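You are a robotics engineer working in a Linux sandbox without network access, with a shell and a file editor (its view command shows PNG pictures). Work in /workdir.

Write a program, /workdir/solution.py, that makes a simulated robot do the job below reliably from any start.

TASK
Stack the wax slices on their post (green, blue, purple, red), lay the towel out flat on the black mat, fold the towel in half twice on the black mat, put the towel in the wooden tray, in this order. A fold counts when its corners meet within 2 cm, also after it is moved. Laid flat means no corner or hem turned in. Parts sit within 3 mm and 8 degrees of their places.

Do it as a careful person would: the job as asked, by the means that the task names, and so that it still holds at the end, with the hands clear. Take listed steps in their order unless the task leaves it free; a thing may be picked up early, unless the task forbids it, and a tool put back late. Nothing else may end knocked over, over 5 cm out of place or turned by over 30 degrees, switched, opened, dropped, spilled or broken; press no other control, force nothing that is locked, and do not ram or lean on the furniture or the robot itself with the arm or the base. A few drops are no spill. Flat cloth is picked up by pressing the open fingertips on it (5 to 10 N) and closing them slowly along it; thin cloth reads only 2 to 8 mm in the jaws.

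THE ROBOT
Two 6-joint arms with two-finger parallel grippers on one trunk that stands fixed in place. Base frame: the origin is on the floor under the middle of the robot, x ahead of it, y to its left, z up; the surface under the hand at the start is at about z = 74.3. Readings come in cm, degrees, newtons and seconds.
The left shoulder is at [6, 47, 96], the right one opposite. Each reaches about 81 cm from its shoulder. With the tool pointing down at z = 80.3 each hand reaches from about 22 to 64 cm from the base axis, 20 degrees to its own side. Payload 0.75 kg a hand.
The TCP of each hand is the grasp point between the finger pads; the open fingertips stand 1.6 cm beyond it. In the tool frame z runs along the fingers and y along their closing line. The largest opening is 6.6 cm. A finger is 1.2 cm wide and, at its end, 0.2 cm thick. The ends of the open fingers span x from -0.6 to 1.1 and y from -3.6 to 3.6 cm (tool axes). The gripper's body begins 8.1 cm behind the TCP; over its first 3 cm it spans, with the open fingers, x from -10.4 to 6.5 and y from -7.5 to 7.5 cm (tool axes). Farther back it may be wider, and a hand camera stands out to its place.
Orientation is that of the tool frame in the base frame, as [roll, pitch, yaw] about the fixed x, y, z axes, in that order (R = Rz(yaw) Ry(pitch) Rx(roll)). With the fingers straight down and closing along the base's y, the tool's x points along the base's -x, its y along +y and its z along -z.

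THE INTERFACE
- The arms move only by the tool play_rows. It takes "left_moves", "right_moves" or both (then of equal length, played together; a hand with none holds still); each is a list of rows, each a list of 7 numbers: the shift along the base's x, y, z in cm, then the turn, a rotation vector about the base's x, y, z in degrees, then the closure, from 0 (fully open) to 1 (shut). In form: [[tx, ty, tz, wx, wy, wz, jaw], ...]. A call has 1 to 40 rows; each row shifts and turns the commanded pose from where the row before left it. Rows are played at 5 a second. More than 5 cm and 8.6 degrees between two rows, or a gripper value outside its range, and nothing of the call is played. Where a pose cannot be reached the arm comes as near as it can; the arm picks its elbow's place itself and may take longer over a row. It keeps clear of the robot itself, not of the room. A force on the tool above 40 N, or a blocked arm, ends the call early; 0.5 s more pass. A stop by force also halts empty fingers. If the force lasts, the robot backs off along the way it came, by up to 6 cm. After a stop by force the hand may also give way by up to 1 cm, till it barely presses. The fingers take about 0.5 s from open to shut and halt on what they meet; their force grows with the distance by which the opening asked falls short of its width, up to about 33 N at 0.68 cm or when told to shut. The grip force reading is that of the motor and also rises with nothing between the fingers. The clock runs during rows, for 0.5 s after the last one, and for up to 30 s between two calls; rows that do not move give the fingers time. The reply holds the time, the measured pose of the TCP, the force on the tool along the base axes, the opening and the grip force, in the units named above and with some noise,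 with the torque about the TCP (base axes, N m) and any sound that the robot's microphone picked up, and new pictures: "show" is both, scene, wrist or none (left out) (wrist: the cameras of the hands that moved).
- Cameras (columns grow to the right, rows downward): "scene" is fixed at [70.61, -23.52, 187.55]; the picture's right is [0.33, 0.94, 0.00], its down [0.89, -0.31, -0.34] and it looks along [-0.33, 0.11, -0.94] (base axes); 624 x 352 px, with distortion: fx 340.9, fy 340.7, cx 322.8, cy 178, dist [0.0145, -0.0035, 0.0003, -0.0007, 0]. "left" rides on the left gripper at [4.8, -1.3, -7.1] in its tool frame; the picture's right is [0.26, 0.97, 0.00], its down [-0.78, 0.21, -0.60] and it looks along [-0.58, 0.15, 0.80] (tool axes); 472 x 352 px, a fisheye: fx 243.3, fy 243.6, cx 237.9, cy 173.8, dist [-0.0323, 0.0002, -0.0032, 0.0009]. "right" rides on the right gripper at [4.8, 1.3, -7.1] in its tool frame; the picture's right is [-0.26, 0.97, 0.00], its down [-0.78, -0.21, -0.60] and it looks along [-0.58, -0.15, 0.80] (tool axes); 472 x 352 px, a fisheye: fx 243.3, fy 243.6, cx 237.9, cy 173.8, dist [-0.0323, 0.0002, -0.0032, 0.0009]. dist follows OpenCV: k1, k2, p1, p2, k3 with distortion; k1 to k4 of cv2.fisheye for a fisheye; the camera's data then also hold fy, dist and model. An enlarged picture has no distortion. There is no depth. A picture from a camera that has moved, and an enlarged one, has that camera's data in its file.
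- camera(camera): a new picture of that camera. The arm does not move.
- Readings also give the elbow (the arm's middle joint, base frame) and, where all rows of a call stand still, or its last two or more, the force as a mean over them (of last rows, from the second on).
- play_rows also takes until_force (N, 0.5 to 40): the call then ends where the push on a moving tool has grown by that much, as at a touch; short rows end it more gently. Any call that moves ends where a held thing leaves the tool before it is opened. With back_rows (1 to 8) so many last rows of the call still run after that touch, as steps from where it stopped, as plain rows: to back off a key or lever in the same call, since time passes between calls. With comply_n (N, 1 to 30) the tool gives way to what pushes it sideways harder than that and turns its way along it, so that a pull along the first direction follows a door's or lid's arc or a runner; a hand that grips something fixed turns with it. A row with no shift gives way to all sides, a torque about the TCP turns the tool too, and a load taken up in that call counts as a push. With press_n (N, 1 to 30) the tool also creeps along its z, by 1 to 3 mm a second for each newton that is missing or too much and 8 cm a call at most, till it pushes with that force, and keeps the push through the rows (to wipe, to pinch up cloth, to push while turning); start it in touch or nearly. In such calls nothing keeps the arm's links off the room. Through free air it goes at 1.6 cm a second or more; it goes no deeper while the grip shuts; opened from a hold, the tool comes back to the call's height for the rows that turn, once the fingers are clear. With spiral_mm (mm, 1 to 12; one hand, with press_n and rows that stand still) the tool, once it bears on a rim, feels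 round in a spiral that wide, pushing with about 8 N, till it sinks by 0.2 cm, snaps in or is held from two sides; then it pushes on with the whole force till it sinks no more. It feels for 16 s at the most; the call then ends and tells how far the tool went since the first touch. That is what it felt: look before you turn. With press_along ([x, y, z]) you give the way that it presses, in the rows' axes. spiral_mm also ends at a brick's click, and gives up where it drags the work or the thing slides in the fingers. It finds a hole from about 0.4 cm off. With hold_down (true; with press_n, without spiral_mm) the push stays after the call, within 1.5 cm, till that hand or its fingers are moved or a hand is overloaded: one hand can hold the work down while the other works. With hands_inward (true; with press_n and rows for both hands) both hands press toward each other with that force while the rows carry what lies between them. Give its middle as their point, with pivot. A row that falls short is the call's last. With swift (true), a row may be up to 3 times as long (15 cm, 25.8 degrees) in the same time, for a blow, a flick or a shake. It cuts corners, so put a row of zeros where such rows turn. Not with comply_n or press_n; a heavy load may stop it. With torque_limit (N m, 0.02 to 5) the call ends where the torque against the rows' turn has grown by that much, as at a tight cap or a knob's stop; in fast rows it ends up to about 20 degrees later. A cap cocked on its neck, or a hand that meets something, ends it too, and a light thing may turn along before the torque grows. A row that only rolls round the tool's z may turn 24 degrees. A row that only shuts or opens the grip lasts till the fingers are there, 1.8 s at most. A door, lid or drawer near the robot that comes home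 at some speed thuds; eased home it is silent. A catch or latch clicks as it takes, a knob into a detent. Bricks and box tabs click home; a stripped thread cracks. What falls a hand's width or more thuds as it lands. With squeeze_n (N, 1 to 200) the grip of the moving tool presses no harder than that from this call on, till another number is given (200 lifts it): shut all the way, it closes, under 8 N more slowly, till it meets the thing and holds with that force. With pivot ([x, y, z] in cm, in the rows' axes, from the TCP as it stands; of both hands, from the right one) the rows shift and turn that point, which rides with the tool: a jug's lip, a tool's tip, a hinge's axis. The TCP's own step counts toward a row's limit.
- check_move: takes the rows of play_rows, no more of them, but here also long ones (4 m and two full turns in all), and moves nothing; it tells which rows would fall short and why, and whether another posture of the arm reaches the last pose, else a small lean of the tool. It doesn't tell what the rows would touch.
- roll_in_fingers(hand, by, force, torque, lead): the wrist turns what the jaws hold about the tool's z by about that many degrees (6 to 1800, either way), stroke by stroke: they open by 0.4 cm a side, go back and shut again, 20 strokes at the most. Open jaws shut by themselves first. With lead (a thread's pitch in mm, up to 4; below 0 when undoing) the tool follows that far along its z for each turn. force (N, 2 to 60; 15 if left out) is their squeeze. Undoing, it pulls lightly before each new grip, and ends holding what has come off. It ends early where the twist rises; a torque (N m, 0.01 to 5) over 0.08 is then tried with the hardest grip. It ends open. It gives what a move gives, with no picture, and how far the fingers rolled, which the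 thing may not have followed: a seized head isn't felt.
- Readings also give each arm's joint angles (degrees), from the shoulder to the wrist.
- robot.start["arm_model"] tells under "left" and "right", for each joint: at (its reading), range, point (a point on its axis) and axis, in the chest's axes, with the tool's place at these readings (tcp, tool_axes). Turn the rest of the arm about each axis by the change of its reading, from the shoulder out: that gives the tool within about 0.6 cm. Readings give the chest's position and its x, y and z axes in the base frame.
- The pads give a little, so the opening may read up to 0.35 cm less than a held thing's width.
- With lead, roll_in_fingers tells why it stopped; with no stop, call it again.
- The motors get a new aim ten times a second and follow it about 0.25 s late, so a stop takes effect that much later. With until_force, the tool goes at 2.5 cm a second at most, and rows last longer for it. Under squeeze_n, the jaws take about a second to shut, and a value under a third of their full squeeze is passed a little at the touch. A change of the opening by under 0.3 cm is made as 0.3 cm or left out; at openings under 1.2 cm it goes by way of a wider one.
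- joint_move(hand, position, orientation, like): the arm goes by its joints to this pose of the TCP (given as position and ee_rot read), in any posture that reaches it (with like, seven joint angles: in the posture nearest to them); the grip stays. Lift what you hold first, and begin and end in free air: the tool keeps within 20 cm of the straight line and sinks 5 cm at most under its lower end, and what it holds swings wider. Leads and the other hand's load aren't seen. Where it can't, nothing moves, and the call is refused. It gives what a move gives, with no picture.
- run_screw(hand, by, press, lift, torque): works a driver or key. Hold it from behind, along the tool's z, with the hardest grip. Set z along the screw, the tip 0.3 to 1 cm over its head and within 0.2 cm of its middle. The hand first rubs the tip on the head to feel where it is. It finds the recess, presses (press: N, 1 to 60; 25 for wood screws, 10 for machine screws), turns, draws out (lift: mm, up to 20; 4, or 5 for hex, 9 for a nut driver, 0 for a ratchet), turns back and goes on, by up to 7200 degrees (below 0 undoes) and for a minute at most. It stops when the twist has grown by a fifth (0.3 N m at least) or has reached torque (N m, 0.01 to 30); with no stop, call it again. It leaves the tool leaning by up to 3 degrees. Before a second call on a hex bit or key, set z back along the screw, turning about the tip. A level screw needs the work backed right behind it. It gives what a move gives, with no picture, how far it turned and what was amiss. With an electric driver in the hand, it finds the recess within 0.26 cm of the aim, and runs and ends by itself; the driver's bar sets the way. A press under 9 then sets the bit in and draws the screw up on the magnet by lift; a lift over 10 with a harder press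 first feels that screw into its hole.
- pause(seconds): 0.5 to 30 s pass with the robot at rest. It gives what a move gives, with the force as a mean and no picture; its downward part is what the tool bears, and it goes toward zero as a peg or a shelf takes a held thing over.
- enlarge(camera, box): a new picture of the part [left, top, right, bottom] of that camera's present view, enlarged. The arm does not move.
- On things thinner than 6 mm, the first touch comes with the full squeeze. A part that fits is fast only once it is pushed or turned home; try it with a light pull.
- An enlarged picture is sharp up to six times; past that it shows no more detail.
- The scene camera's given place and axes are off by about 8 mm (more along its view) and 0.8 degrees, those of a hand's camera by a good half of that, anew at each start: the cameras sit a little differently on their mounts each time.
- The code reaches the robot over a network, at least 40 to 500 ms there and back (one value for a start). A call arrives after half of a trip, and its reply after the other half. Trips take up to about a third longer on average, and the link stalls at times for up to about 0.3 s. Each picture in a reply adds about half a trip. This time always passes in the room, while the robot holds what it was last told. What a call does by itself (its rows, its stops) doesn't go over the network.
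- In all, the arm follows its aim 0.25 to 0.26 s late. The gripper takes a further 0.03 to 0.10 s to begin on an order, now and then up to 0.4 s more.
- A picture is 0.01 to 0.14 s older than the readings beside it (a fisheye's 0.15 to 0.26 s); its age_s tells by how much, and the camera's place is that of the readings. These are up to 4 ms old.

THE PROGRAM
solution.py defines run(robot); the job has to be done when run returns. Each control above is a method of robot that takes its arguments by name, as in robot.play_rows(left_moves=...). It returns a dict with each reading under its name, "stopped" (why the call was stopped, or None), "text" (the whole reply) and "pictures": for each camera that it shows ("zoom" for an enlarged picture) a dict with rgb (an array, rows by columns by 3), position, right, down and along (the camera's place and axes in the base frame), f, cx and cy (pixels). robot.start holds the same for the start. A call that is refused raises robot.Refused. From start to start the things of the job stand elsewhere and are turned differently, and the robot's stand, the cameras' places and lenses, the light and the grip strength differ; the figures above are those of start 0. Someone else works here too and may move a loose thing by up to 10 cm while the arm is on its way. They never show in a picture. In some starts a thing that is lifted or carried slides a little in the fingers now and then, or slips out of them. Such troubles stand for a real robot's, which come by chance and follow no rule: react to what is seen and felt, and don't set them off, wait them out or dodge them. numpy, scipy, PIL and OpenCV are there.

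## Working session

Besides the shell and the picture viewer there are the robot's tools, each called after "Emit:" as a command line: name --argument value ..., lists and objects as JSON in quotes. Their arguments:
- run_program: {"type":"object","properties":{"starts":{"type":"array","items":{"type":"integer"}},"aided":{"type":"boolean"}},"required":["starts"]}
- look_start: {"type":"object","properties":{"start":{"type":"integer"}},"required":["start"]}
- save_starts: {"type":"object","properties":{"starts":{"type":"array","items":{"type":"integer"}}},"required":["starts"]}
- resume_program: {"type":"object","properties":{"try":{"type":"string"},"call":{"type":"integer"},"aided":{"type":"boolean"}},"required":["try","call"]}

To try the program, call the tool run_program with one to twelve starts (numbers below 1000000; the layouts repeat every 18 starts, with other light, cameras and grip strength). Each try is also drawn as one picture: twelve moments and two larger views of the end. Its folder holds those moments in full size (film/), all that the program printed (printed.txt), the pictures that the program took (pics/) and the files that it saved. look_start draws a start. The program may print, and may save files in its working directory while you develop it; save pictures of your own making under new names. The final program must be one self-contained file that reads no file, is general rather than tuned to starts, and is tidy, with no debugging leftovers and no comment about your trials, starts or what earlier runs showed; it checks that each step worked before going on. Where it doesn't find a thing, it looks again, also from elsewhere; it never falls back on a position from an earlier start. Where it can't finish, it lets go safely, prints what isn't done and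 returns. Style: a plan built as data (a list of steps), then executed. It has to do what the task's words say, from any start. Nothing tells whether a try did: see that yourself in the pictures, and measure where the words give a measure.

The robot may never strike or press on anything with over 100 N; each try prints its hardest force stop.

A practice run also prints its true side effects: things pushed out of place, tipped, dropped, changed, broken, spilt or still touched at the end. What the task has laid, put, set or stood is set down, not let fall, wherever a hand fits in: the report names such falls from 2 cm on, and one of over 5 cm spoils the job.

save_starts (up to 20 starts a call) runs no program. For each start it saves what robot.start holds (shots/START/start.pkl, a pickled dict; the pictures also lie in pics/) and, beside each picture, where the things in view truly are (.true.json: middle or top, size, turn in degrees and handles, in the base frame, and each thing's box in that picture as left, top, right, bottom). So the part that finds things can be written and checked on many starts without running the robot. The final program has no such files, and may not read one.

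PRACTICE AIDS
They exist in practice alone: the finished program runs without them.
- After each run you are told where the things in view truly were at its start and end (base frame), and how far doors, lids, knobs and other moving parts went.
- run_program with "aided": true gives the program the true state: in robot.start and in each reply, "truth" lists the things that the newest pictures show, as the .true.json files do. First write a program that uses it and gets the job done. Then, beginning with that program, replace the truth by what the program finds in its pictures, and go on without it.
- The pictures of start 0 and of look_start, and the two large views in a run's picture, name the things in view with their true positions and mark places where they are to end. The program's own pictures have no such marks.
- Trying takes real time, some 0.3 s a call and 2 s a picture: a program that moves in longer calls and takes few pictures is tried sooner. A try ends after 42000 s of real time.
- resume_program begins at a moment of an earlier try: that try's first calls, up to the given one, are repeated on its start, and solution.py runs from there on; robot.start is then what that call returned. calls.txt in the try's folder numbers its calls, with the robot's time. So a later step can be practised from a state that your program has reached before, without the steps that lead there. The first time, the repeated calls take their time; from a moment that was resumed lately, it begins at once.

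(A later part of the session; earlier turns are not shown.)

View /workdir/dev/m1.png

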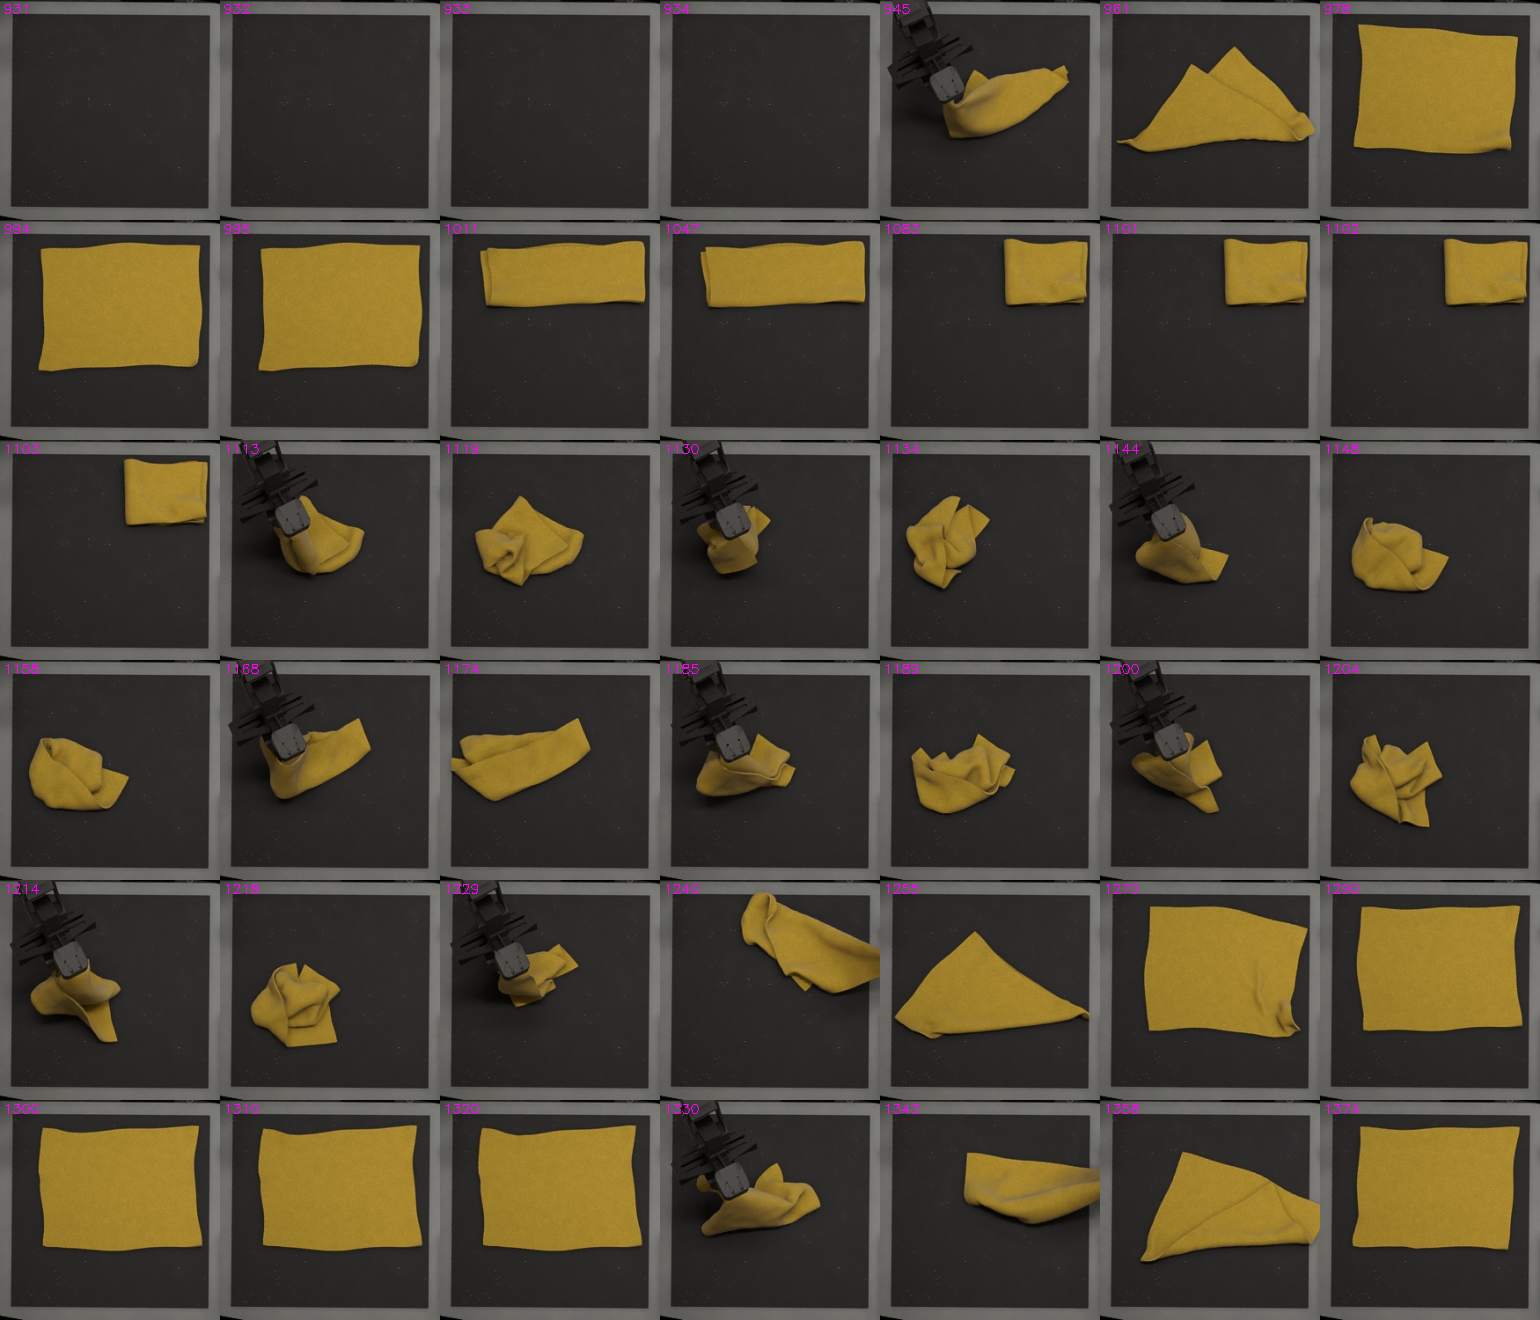

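View /workdir/dev/m.png

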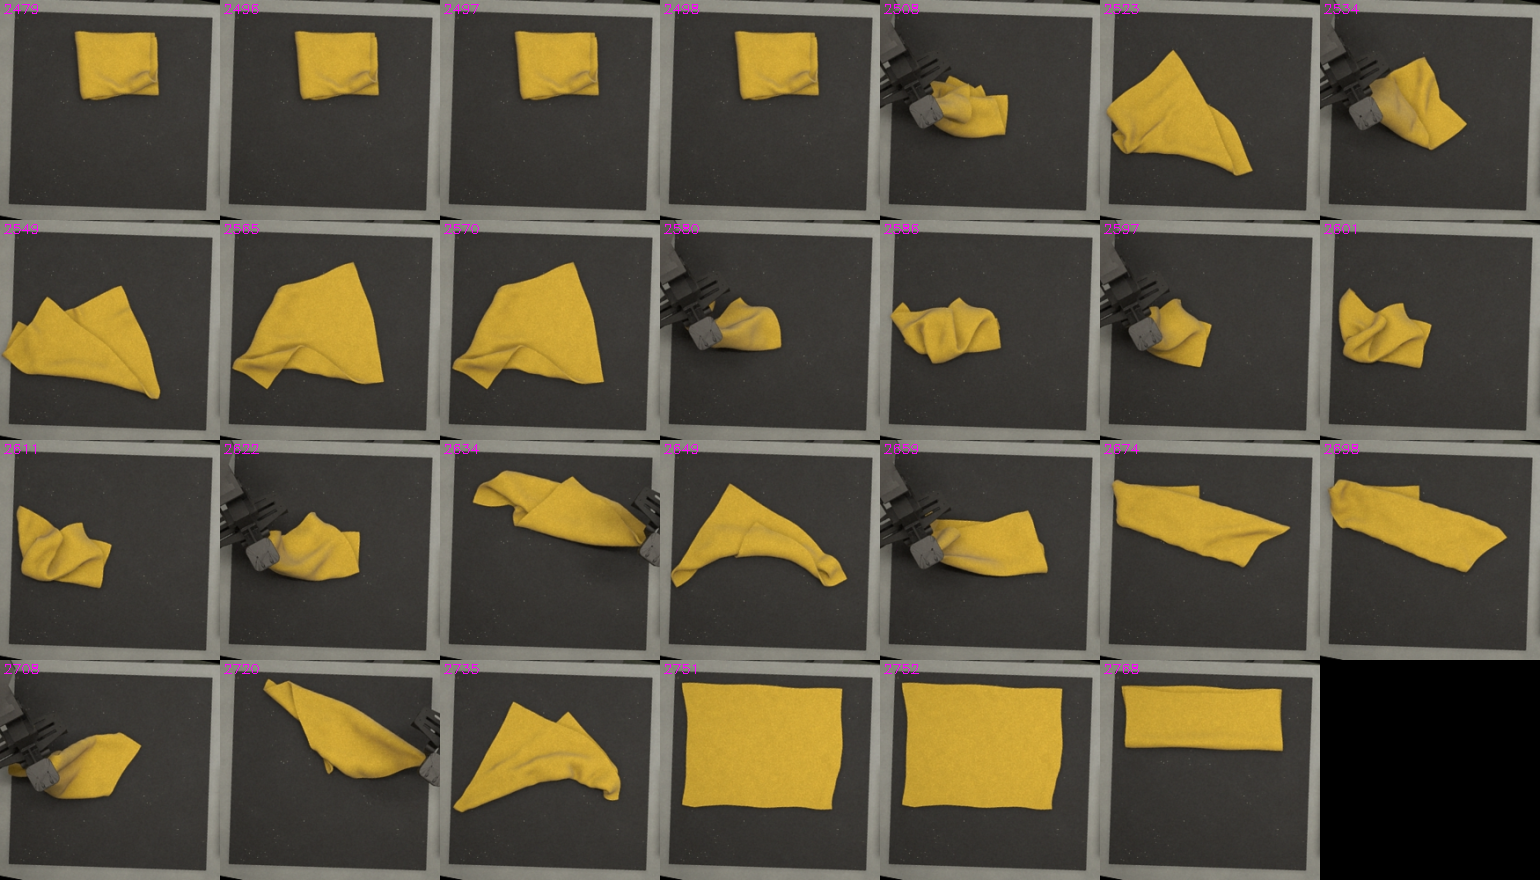

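```bash
cd /workdir/dev; cut -c1-160 resume.py | head -20; cat ../src/c_calib.py | sed -n 95,170p; grep -n "def hover" -A16 ../src/*.py; grep -n "def park" -A14 ../src/*.py; cat ../src/d_outline.py | sed -n 1,109p; awk '{print $1,$2,$4}' ../runs/029_start135/calls.txt | sed -n 395,440p | tr '\n' ';'
```

```text
_START={'stopped': None, 'text': 'time_s: 0.0\nleft_position: [38.45, 27.92, 107.63]\nleft_ee_rot: [179.4, -1.0, 179.8]\nleft_wrist_force: [-0.3, 0.3, -1.0]\nle
_STATE={'scene_error': ('na', [-0.59, -0.76, -0.11, 0.14, -0.4, -0.03]), 'mat': [('na', [48.53, -15.42]), -0.5193464784815395], 'arms': {'left': {'joint_errors'
def _un(o):
    if isinstance(o,tuple): return np.zeros(o[1],np.uint8) if o[0]=='nd' else np.array(o[1])
    if isinstance(o,dict): return {k:_un(v) for k,v in o.items()}
    return [_un(v) for v in o] if isinstance(o,list) else o
def resumed(robot):
    now=robot.start; robot=Spy(robot); robot.start=_un(_START); robot.calls=40; rig=Rig(robot); s=_un(_STATE)
    rig.scene_error=s['scene_error']
    for a in rig.arms:
        a.__dict__.update(s['arms'][a.name]); a.command=Pose(**a.command); a.update(now)
    rig.mat=Rectangle(s['mat'][0],MAT_SIZE,s['mat'][1]); rig.extra=s.get('extra')
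    return rig
    """Sets the arms' joint errors from (arm, reading, pose seen) triples; returns the mat as they see it."""
    arms = list(dict.fromkeys(arm for arm, _, _ in sightings))

    def misfit(x):
        shift, spin, errors = at_height(x, 0), x[2] * UP, x[3:].reshape(-1, 6)
        rows = [x[:3] / [1.5, 1.5, 0.7], (errors / [1.0, 0.7, 1.0, 3.0, 2.0, 2.5]).ravel()]
        for arm, reading, seen in sightings:
            lever = seen.place - at_height(mat.middle, 0)
            error = seen.change_from(reading) + np.r_[shift + np.cross(np.radians(spin), lever), spin]
            rows.append((arm.jacobian(reading) @ errors[arms.index(arm)] - error) / np.repeat([0.3, 0.6], 3))
        return np.concatenate(rows)

    x = least_squares(misfit, np.zeros(3 + 6 * len(arms)), loss="soft_l1", f_scale=2.0).x
    for arm, errors in zip(arms, x[3:].reshape(-1, 6)):
        arm.joint_errors = errors
    return Rectangle(mat.middle + x[:2], MAT_SIZE, mat.yaw + x[2])


def rest_pose(arm):
    """Beside the table's near edge, out of the scene camera's way."""
    return arm.reaching(arm.shoulder + ([23, 14, 4] if arm.side > 0 else [21, 5, 2]), FULL_OPENING)


def park(rig, arms=None):
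    """Takes the hands up and out of the scene camera's way; their jaws stay as they are."""
    rig.follow({arm: [arm.aim.but(place=at_height(arm.aim.place, max(arm.aim.place[2], 89))),
                      rest_pose(arm).but(opening=arm.aim.opening)]
                for arm in arms or rig.arms if length(arm.aim.place - rest_pose(arm).place) > 2}, step=4.5)


def hover(rig, poses, height=8.0):
    """Brings the hands to rest over their poses, coming from above; tells whether they got there."""
    stopped = rig.follow({arm: [pose.backed(height).but(shift=lift * UP) for lift in (5, 0, 0)]
                          for arm, pose in poses.items()}, step=4.5)
    for arm in poses:
        arm.take_up_lag()
    return not stopped


def calibrate(rig):
    """Finds the mat, and on it the errors of the cameras and the joints."""
    rig.follow({arm: [rest_pose(arm)] for arm in rig.arms})
    scene = rig.look()
    mat = find_mat(scene)
    if mat is None:
        raise Failure("the black mat is not to be seen")
    sightings = []
    for arm in rig.arms:
        out = heading(arm.outward(mat.middle))
        shots = []
        for back, height, lean, swing in ((12, 25, 0, 0), (9, 20, 20, 15), (17, 15, 0, -10), (19, 24, 0, 10)):
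            place = at_height(mat.middle - back * out, MAT_TOP + height)
            paths = {other: [rest_pose(other)] for other in rig.arms}
            paths[arm] = [arm.reaching(place, FULL_OPENING, bearing(out) + swing, lean)]
            rig.follow({a: [p[0].but(shift=2 * UP), p[0], p[0], p[0]] for a, p in paths.items()})
            shots.append((rig.look(arm), arm.reading))
        errors = [e for e in (camera_error_from_fingers(*shot) for shot in shots) if e is not None]
        if errors:
            arm.camera_error = np.median(errors, 0)
        for view, reading in shots:
            view = arm.camera_at(view, reading)
            change = align_with_mat(view, mat, (40, 25, 12, 5, 3), (1.5, 6.0))
            if change is not None:
                view = view.moved(change)
                seen = arm.reading_at(view)
                sightings.append((arm, reading, seen.but(shift=-seen.axes @ arm.camera_error)))
    rig.mat = fit_joint_errors(mat, sightings)
    change = align_with_mat(scene, rig.mat, (12, 5, 3), (0.7, 0.5))
    if change is not None:
        rig.scene_error = change
    return len({arm for arm, _, _ in sightings}) == 2
../src/c_calib.py:125:def hover(rig, poses, height=8.0):
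../src/c_calib.py-126-    """Brings the hands to rest over their poses, coming from above; tells whether they got there."""
../src/c_calib.py-127-    stopped = rig.follow({arm: [pose.backed(height).but(shift=lift * UP) for lift in (5, 0, 0)]
../src/c_calib.py-128-                          for arm, pose in poses.items()}, step=4.5)
../src/c_calib.py-129-    for arm in poses:
../src/c_calib.py-130-        arm.take_up_lag()
../src/c_calib.py-131-    return not stopped
../src/c_calib.py-132-
../src/c_calib.py-133-
../src/c_calib.py-134-def calibrate(rig):
../src/c_calib.py-135-    """Finds the mat, and on it the errors of the cameras and the joints."""
../src/c_calib.py-136-    rig.follow({arm: [rest_pose(arm)] for arm in rig.arms})
../src/c_calib.py-137-    scene = rig.look()
../src/c_calib.py-138-    mat = find_mat(scene)
../src/c_calib.py-139-    if mat is None:
../src/c_calib.py-140-        raise Failure("the black mat is not to be seen")
../src/c_calib.py-141-    sightings = []
../src/c_calib.py:118:def park(rig, arms=None):
../src/c_calib.py-119-    """Takes the hands up and out of the scene camera's way; their jaws stay as they are."""
../src/c_calib.py-120-    rig.follow({arm: [arm.aim.but(place=at_height(arm.aim.place, max(arm.aim.place[2], 89))),
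../src/c_calib.py-121-                      rest_pose(arm).but(opening=arm.aim.opening)]
../src/c_calib.py-122-                for arm in arms or rig.arms if length(arm.aim.place - rest_pose(arm).place) > 2}, step=4.5)
../src/c_calib.py-123-
../src/c_calib.py-124-
../src/c_calib.py-125-def hover(rig, poses, height=8.0):
../src/c_calib.py-126-    """Brings the hands to rest over their poses, coming from above; tells whether they got there."""
../src/c_calib.py-127-    stopped = rig.follow({arm: [pose.backed(height).but(shift=lift * UP) for lift in (5, 0, 0)]
../src/c_calib.py-128-                          for arm, pose in poses.items()}, step=4.5)
../src/c_calib.py-129-    for arm in poses:
../src/c_calib.py-130-        arm.take_up_lag()
../src/c_calib.py-131-    return not stopped
../src/c_calib.py-132-


# ---------------------------------------------------------------- seeing the towel and the tray

TOWEL_LENGTH, TOWEL_WIDTH = 36.0, 28.0
CLOTH_TOP, HEAP_TOP, TUB_RIM = MAT_TOP + 0.4, MAT_TOP + 2.2, TABLE_TOP + 5
TRAY_FLOOR, TRAY_RIM, TRAY_SIZE = 74.5, 76.4, (25.2, 21.2)


def yellowness(rgb):
    """About 0.5 on the towel, 0.3 on wood and 0 on what is grey."""
    red, green, blue = cv2.split(cv2.GaussianBlur(rgb.astype(np.float32), (0, 0), 0.8))
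    return (np.minimum(red, green) - blue) / (np.maximum(red, green) + 4)


def largest_outline(top, mask, side=4.8):
    """The outline, as base x and y, of the largest patch of a top view's mask, or None."""
    mask = cv2.morphologyEx(np.uint8(mask), cv2.MORPH_OPEN, np.ones((3, 3), np.uint8))
    contours, _ = cv2.findContours(mask, cv2.RETR_EXTERNAL, cv2.CHAIN_APPROX_NONE)
    contour = max(contours, key=cv2.contourArea, default=None)
    if contour is None or cv2.contourArea(contour) * top.cell ** 2 < 15:
        return None
    return Outline(top.low + top.cell * contour[:, 0, ::-1], side)


def fit_line(points):
    """Middle, direction and scatter of points along a line."""
    middle = points.mean(0)
    _, spread, (along, _) = np.linalg.svd(points - middle, full_matrices=False)
    return middle, along * math.copysign(1, along @ (points[-1] - points[0])), spread[1] / len(points) ** 0.5


class Corner:
    """A tip of an outline; neatness is near 1 where it is sharp and square, with straight sides."""

    def __init__(self, sides):
        self.place = sides[0][0]
        lines = [fit_line(side[4:]) for side in sides]
        self.edges = [along for _, along, _ in lines]
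        self.inward = unit(sum(self.edges))
        self.angle = math.degrees(math.acos(np.clip(self.edges[0] @ self.edges[1], -1, 1)))
        self.neatness, self.square = 0.0, False
        if 50 < self.angle < 130:
            reach = np.linalg.solve(np.column_stack(self.edges) * [1, -1], lines[1][0] - lines[0][0])
            meeting = lines[0][0] + reach[0] * self.edges[0]
            blunt = np.linalg.norm(np.vstack(sides) - meeting, axis=1).min()
            self.neatness = math.exp(-((self.angle - 87) / 18) ** 2 - (blunt / 0.9) ** 2
                                     - (max(scatter for _, _, scatter in lines) / 0.22) ** 2)
            self.square = blunt < 0.9 and abs(self.angle - 88) < 22
            if blunt < 0.6:
                self.place = meeting


class Outline:
    """A closed outline on a level plane, with its tips and the smallest rectangle round it."""

    STEP = 0.15

    def __init__(self, points, side):
        points = ndimage.gaussian_filter1d(points, 1.0, axis=0, mode="wrap")
        run = np.r_[0, np.cumsum(np.linalg.norm(np.diff(points, axis=0), axis=1))]
        self.points = np.column_stack([np.interp(np.arange(0, run[-1], self.STEP), run, c) for c in points.T])
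        self.area = cv2.contourArea(np.float32(self.points))
        middle, size, yaw = cv2.minAreaRect(np.float32(self.points))
        self.box = Rectangle(middle, sorted(size)[::-1], wrap(yaw + 90 * (size[1] > size[0]), 180))
        ahead, behind = (np.roll(self.points, n, 0) - self.points for n in (-14, 14))
        bend = wrap(np.degrees(np.arctan2(*ahead.T) - np.arctan2(*-behind.T)))
        bend *= np.sign(bend.sum())
        tips = np.flatnonzero((bend > 30) & (bend == ndimage.maximum_filter1d(bend, 31, mode="wrap")))
        steps = np.arange(round(side / self.STEP))
        self.corners = [Corner([self.points.take(i + way * steps, 0, mode="wrap") for way in (-1, 1)]) for i in tips]

    def depth(self, point):
        """How far a point lies inside the outline."""
        return cv2.pointPolygonTest(np.float32(self.points), tuple(map(float, point)), True)

    def corner_like(self, tip, inward, within):
        """The place of the nearest corner to `tip` that points the same way, or None."""
        places = [c.place for c in self.corners if length(c.place - tip) < within and c.inward @ inward > 0.75]
        return min(places, key=lambda place: length(place - tip), default=None)

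    def edge_like(self, spot, inward, within):
        """Where a line through `spot` enters the outline, or None if that is not near the spot."""
        along, across = ((self.points - spot) @ [[inward[0], -inward[1]], [inward[1], inward[0]]]).T
        depths = along[(np.abs(across) < 0.6) & (np.abs(along) < within)]
        return spot + np.percentile(depths, 25) * inward if depths.size else None


def towel_in(view, low, high, z, cell=0.15, side=4.8):
    top = TopView(view, low, high, z, cell)
    return largest_outline(top, (sample(yellowness(view.rgb), top.pixels) > 0.385) & (top.rgb[..., 0] > 70), side)


def find_tray(view, area):
    """The rim of the tray whose middle is within a rectangle, or None; parts of it may be hidden."""
    cell = 0.3
    top = TopView(view, area.corners.min(0) - 18, area.corners.max(0) + 18, TRAY_RIM, cell)
    shade, light = sample(yellowness(view.rgb), top.pixels), brightness(top.rgb)
    wood = np.float32((shade > 0.22) & (light > 60) & ~ndimage.binary_dilation(shade > 0.385, iterations=2))
    table = np.float32((shade < 0.15) & (light > 0.75 * np.percentile(light, 90)))
    grid = np.stack(np.meshgrid(*[np.arange(-64, 65) * cell] * 2, indexing="ij"), -1)
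    best, tray = 0.1, None
    for size, yaw in itertools.product((TRAY_SIZE, TRAY_SIZE[::-1]), np.arange(-45, 45, 1.5)):
        away = Rectangle((0, 0), size, yaw).outside(grid)
        inner, outer = (np.float32(band / band.sum()) for band in ((-2 < away) & (away <= 0), (0 < away) & (away < 2)))
        score = (cv2.filter2D(wood - table, -1, inner) - cv2.filter2D(wood, -1, outer)) * (area.outside(top.xy) < 0)
        if score.max() > best:
            best, tray = score.max(), Rectangle(top.xy.reshape(-1, 2)[score.argmax()], size, yaw)
    return tray
395 665.3 play_rows;396 666.9 play_rows;397 669.2 play_rows;398 672.9 play_rows;399 673.0 enlarge;400 679.5 play_rows;401 679.6 camera;402 679.8 camera;403 681.5 play_rows;404 682.5 play_rows;405 684.5 play_rows;406 685.8 play_rows;407 689.8 play_rows;408 692.5 play_rows;409 697.4 play_rows;410 699.1 play_rows;411 700.1 play_rows;412 701.7 play_rows;413 704.0 play_rows;414 707.6 play_rows;415 707.7 enlarge;416 712.1 play_rows;417 712.2 camera;418 712.4 camera;419 714.1 play_rows;420 715.1 play_rows;421 717.1 play_rows;422 718.3 play_rows;423 722.4 play_rows;424 724.8 play_rows;425 729.9 play_rows;426 731.6 play_rows;427 732.6 play_rows;428 734.2 play_rows;429 736.5 play_rows;430 740.1 play_rows;431 740.2 enlarge;432 744.2 play_rows;433 744.4 camera;434 744.7 camera;435 746.4 play_rows;436 747.4 play_rows;437 749.5 play_rows;438 750.7 play_rows;439 754.8 play_rows;440 757.3 play_rows;
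```

```bash
cd /workdir; ls; ls dev | head -100; wc -l src/*.py
```

```text
__pycache__
dev
pics
runs
shots
solution.py
src
start0
all_a.pkl
all_b.pkl
build.sh
camerr.py
chain.py
clothonly.py
col.py
dbg.py
dbgmove.py
e1.py
e10.py
e11.py
e12.py
e13.py
e14.py
e15.py
e16.py
e17.py
e2.py
e3.py
e4.py
e5.py
e6.py
e7.py
e8.py
e9.py
ed.py
ed21.py
ed22.py
ed23.py
ed24.py
ed25.py
f1.py
final.py
final_022.py
final_023.py
final_024.py
fitmodel.py
fric.py
keys.py
lays.py
lib.py
m.png
m0.png
m1.png
m121.png
mk_peer.py
mkkeys.py
mkresume.py
mock.py
mont.py
nocloth.py
noring.py
pin.py
pl.py
pnp.pkl
pnp.py
resume.py
show.py
show2.py
src_010
src_011
src_013
src_014
src_015
src_016
src_017
src_018
src_019
src_020
src_021
src_023
sum.py
t16.py
t29.py
t58.py
t_al.py
t_al2.py
t_al3.py
t_all.py
t_all2.py
t_b.py
t_b2.py
t_b3.py
t_c.py
t_cal.py
t_ev.py
t_ev2.py
t_ev3.py
t_ev4.py
t_f1.py
t_f2.py
t_ff.py
t_fi.py
t_fi2.py
t_fi3.py
t_fold.py
t_gp.py
t_h.py
t_h2.py
  161 src/a_geom.py
  309 src/b_arms.py
  165 src/c_calib.py
  109 src/d_outline.py
  127 src/d_tips.py
  282 src/e_slices.py
  537 src/f_towel.py
   61 src/g_plan.py
 1751 total
```

```bash
cd /workdir; cat src/e_slices.py
```

```text
# ---------------------------------------------------------------- seeing the slices and their post

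SLICE_RADIUS, SLICE_HEIGHT = 1.45, 1.2
FOOT_RADIUS, FOOT_RIM, POST_HEIGHT = 3.8, 1.3, 9.5
WAX_SQUEEZE = 18
SEAT_TOLERANCE = 1.1        # a slice that is stuck sits a whole step too high

# hue and its spread in degrees, radius of the bore, and height over the table of the step that it rests on
Slice = namedtuple("Slice", "colour hue spread bore seat")
SLICES = (Slice("green", 137, 30, 1.10, 1.5), Slice("blue", 222, 24, 0.98, 3.3),
          Slice("purple", 277, 26, 0.86, 5.1), Slice("red", 0, 14, 0.74, 6.9))


def colour_of(view, wax):
    """The saturation, where a picture has a slice's hue, and its brightness."""
    rgb = cv2.GaussianBlur(np.float32(view.rgb), (0, 0), 0.8)
    grey = rgb[(np.ptp(rgb, axis=-1) < 0.2 * rgb.max(-1)) & (rgb.max(-1) < 250)].sum(0) + 1
    hue, saturation, value = cv2.split(cv2.cvtColor(rgb * (grey.mean() / grey), cv2.COLOR_RGB2HSV))
    return np.maximum(saturation - 6 / (value + 1), 0) * (np.abs(wrap(hue - wax.hue)) < wax.spread), value


def find_slice(view, wax, area, level=TABLE_TOP):
    """The middle of the underside of a slice that lies at a level within a rectangle, or None."""
    best, place = 1.6, None
    borders, _ = cv2.findContours(np.uint8(colour_of(view, wax)[0] > 0.16), cv2.RETR_EXTERNAL, cv2.CHAIN_APPROX_NONE)
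    for border in (border for border in borders if len(border) > 12):
        rim = np.float32(view.on_level(border[:, 0], level + 0.7 * SLICE_HEIGHT)[:, :2])
        centre, radius = cv2.minEnclosingCircle(rim)
        roundness = cv2.contourArea(cv2.convexHull(rim)) / max(radius, SLICE_RADIUS) ** 2
        if radius < 1.7 * SLICE_RADIUS and roundness > best and area.outside(centre) < 0:
            best, place = roundness, at_height(centre, level)
    return place


def find_post(view, area):
    """Where a dark disc of the size of the post's foot stands on the bright table within a rectangle, or None."""
    cell = 0.2
    top = TopView(view, area.corners.min(0) - 5, area.corners.max(0) + 5, TABLE_TOP + FOOT_RIM, cell)
    shade = np.log(np.float32(top.rgb.max(-1)) + 10)
    x, y = np.meshgrid(*[np.arange(-25, 26) * cell] * 2)
    away, sector = np.hypot(x, y) - FOOT_RADIUS, np.degrees(np.arctan2(y, x)) % 360 // 30
    contrasts = []
    for i in range(12):
        outer, inner = ((sector == i) & (np.abs(away - offset) < 0.3) for offset in (0.5, -0.4))
        kernel = np.float32(outer / outer.sum() - inner / inner.sum())
        contrasts.append(np.clip(cv2.filter2D(shade, -1, kernel), 0, 0.3))
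    score = np.mean(contrasts, 0) * top.seen * (area.outside(top.xy) < 0)
    return at_height(top.xy.reshape(-1, 2)[score.argmax()], TABLE_TOP) if score.max() > 0.15 else None


def fit_circles(view, image, rough, edges, reach, step):
    """The middle of level circles at which an image changes by `step` or more, given roughly, or None.

    Each edge is a radius with the sign of the change outward.
    """
    spokes = np.array([at_height(heading(angle), 0) for _ in edges for angle in range(0, 360, 4)])
    radii, signs = np.repeat(edges, len(spokes) // len(edges), 0).T

    def rise(middles, offsets, width):
        outer, inner = (sample(image, view.project(middles + spokes * (radii + offsets + side)[..., None]))
                        for side in (width, -width))
        return signs * (outer - inner) * (np.minimum(outer, inner) > 0)

    grid = rough + np.array([[[x, y, 0]] for x, y in itertools.product(np.linspace(-reach, reach, 21), repeat=2)])
    middle = grid[np.clip(rise(grid, 0, 0.12 * reach), 0, 4 * step).sum(1).argmax(), 0]
    for band in (0.25 * reach, 0.15 * reach, 0.08):
        offsets = np.arange(-band, band, 0.005)[:, None]
        rises = rise(middle, offsets, 0.04)
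        good = rises.max(0) > step
        pixels = view.project(middle + spokes * (radii[:, None] + offsets[rises.argmax(0)]))[good]

        def misfit(x):
            return np.r_[np.linalg.norm(view.on_level(pixels, x[2]) - x, axis=1) - radii[good], 0.03 * (x - rough)]

        middle = least_squares(misfit, middle, loss="cauchy", f_scale=band / 5).x
    return middle if np.sum(np.abs(misfit(middle)) < 0.04) > 0.3 * len(spokes) else None


def fit_slice(view, wax, rough):
    """The middle of a slice's underside, given roughly, from the edges of its upper face, or None."""
    saturation, value = colour_of(view, wax)
    face = fit_circles(view, 1 + np.sqrt(saturation * value), rough + SLICE_HEIGHT * UP,
                       [(SLICE_RADIUS - 0.01, -1), (wax.bore, 1)], 1.1, 0.8)
    return None if face is None else face - SLICE_HEIGHT * UP


def fit_post(view, rough):
    """The middle of the post's underside, given roughly, from the rim of its foot, or None."""
    shade = np.log(cv2.GaussianBlur(brightness(view.rgb), (0, 0), 0.8) + 10)
    rim = fit_circles(view, shade, rough + FOOT_RIM * UP, [(FOOT_RADIUS, 1)], 2.0, 0.12)
    return None if rim is None else rim - FOOT_RIM * UP


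def height_on_post(view, wax, post):
    """How high on the post a slice's colour begins, on the side that faces the camera, or None."""
    heights = np.arange(0.3, POST_HEIGHT + SLICE_HEIGHT, 0.1)
    wall = post + SLICE_RADIUS * unit(at_height(view.position - post, 0)) + np.outer(heights, UP)
    coloured = ndimage.binary_opening(sample(colour_of(view, wax)[0], view.project([wall]))[0] > 0.25, np.ones(8))
    return heights[coloured][0] if coloured.any() else None


# ---------------------------------------------------------------- stacking the slices

def side_of_mat(rig):
    """The left half of the mat and the table beside it."""
    return Rectangle(rig.mat.middle + [-7, 32], (38, 64), 0)


def side_views(rig):
    """Pictures of the table beside the mat: from above, then from the hand at several places."""
    area, arm = side_of_mat(rig), rig.left
    park(rig)
    yield rig.look(at=area.border(TABLE_TOP))
    for spot in ((-6, 6), (-6, 20), (-6, -12), (8, 14), (8, -8)):
        pose = arm.viewing(at_height(area.point(spot), TABLE_TOP), 32).but(opening=arm.aim.opening)
        rig.go(arm, pose, pose, pose)
        yield rig.look(arm)


def note_post(rig, place):
    rig.post = at_height(place, TABLE_TOP)
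    rig.obstacles["post"] = np.vstack([circle_round(rig.post + FOOT_RIM * UP, FOOT_RADIUS),
                                       rig.post + np.outer(np.linspace(2, POST_HEIGHT, 5), UP)])


def look_for_post(rig):
    for view in side_views(rig):
        place = find_post(view, side_of_mat(rig))
        if place is not None:
            return note_post(rig, place)
    raise Failure("the post is not to be seen")


def look_for_slice(rig, wax):
    """Where a slice is, and the rims of those that come after it."""
    area = side_of_mat(rig)
    for view in side_views(rig):
        places = {other: find_slice(view, other, area) for other in SLICES[SLICES.index(wax):]}
        place = places.pop(wax)
        if place is not None:
            return place, [circle_round(other + UP, SLICE_RADIUS) for other in places.values() if other is not None]
    raise Failure(f"the {wax.colour} slice is not to be seen")


def take_slice(rig, wax, place, neighbours):
    """Grips a slice, following it with the hand's camera on the way down; tells whether the hand holds it."""
    arm = rig.left
    pose = rig.easiest(arm, (Pose(place + TOUCH * UP, tool_axes(arm.outward(place) + swing), 5.2)
                             for swing in sorted(range(-135, 136, 15), key=abs)), rig.tub_rim, *neighbours)
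    hover(rig, {arm: pose}, max(TABLE_TOP + POST_HEIGHT - place[2], 4))
    seen = find_slice(rig.look(arm), wax, Rectangle(place, (5, 5), 0), place[2])
    for height in (2.4, 1.0, 0):
        if seen is None:
            break
        place = at_height(seen, place[2])
        rig.go(arm, *[pose.but(place=place + (TOUCH + height) * UP)] * 2, step=2.5)
        arm.take_up_lag()
        seen = fit_slice(rig.look(arm, at=box_round(place + UP / 2, 3.2)), wax, place)
        print("PRE", wax.colour, height, seen, arm.pose.place)
    if seen is None:
        return False
    rig.go(arm, *[arm.aim.but(opening=0)] * 2, squeeze_n=WAX_SQUEEZE)
    return holds_slice(arm)


def holds_slice(arm):
    return arm.command.opening == 0 and arm.reading.opening > 0.8 * SLICE_HEIGHT


def upright_at(arm, place, opening=0.0):
    return Pose(place, tool_axes(arm.outward(place)), opening)


def line_up(rig, wax):
    """Steers the held slice over the post's tip by sight.

    Returns where the fingertips would be with the slice's underside at the post's, or None.
    """
    arm = rig.left
    over = upright_at(arm, rig.post + (POST_HEIGHT + 4) * UP)
    rig.go(arm, arm.aim.but(place=at_height(arm.aim.place, over.place[2])), over, over, over, step=3)
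    for _ in range(6):
        held = arm.pose.place - TOUCH * UP
        view = rig.look(arm, at=box_round(held + UP / 2, 2.0) + box_round(rig.post + UP, FOOT_RADIUS + 0.8))
        under, post = fit_slice(view, wax, held), fit_post(view, rig.post)
        print("SEE", wax.colour, under, post, None if under is None or post is None else under - post)
        if under is None or post is None or not holds_slice(arm):
            break
        note_post(rig, post)
        base = arm.pose.place + post - under
        if length((under - post)[:2]) < 0.25 and under[2] - post[2] < POST_HEIGHT + 2.2:
            return base
        arm.take_up_lag()
        rig.go(arm, *[upright_at(arm, base + (POST_HEIGHT + 1.1) * UP)] * 2, step=1.5)
    return None


def slide_down(rig, wax, base):
    """Lowers the held slice along the post, and rocks it off the shoulders that catch it."""
    arm = rig.left

    def height():
        return arm.pose.place[2] - base[2]

    for _ in range(10):
        if height() < wax.seat + 0.7 or not holds_slice(arm):
            break
        goal = max(height() - 2.2, wax.seat - 0.2)
        arm.take_up_lag()
        rig.go(arm, *[upright_at(arm, base + goal * UP)] * 2, step=0.5, until_force=9)
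        print("DOWN", wax.colour, round(goal, 1), arm.pose.place - base)
        if height() > goal + 1.0:
            arm.take_up_lag()
            rocking = [arm.aim.but(shift=at_height(0.45 * heading(angle), 0)) for angle in (0, 180, 0, 90, 270, 90)]
            rig.go(arm, *rocking, arm.aim, step=0.3, press_n=3)


def release_slice(rig):
    arm = rig.left
    arm.take_up_lag()
    free = arm.aim.but(opening=4.6, shift=0.3 * UP)
    rig.go(arm, arm.aim.but(shift=0.2 * UP), free, free, free,
           free.but(place=at_height(free.place, TABLE_TOP + POST_HEIGHT + 3.5)), step=3)


def put_slice_aside(rig):
    """Sets a slice that is still held down on the mat."""
    arm = rig.left
    if holds_slice(arm):
        spot = arm.reaching(at_height(rig.mat.middle + [-15, 16], MAT_TOP + TOUCH), 0)
        high = TABLE_TOP + POST_HEIGHT + 4
        hover_poses = [pose.but(place=at_height(pose.place, high)) for pose in (arm.aim, spot)]
        rig.go(arm, *hover_poses, spot.but(shift=2 * UP), spot, spot, step=2.5)
        release_slice(rig)


def seat_of(rig, wax):
    """How high a slice sits on the post, or None if it is not there."""
    arm = rig.left
    for swing, lean in ((0, 12), (40, 6), (-40, 18)):
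        facing = arm.outward(rig.post) + swing
        place = at_height(rig.post[:2] - lean / 5 * heading(facing), TABLE_TOP + POST_HEIGHT + 3.5)
        rig.go(arm, *[Pose(place, tool_axes(facing, lean), FULL_OPENING)] * 3)
        view = rig.look(arm, at=box_round(rig.post, FOOT_RADIUS + 0.6, POST_HEIGHT))
        post = fit_post(view, rig.post)
        if post is not None:
            note_post(rig, post)
            print("SEAT", wax.colour, post, height_on_post(view, wax, post))
            return height_on_post(view, wax, post)
        look_for_post(rig)
    raise Failure("the post is not to be made out")


def stack(rig, wax):
    """Takes a slice to its step from the table, or from where it is stuck on the post."""
    arm, height = rig.left, seat_of(rig, wax)
    if height is None:
        if not take_slice(rig, wax, *look_for_slice(rig, wax)):
            return False
        base = line_up(rig, wax)
        if base is None and holds_slice(arm):
            look_for_post(rig)
            base = line_up(rig, wax)
        if base is None:
            return False
    elif height > wax.seat + SEAT_TOLERANCE:
        base = rig.post + TOUCH * UP
        grip = upright_at(arm, base + height * UP, 5.2)
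        hover(rig, {arm: grip}, POST_HEIGHT + 1 - height)
        rig.go(arm, grip, grip, *[grip.but(opening=0)] * 2, step=1.5, squeeze_n=WAX_SQUEEZE)
    else:
        return True
    slide_down(rig, wax, base)
    release_slice(rig)
    return True


def is_stacked(rig, wax):
    height = seat_of(rig, wax)
    return height is not None and height <= wax.seat + SEAT_TOLERANCE
```

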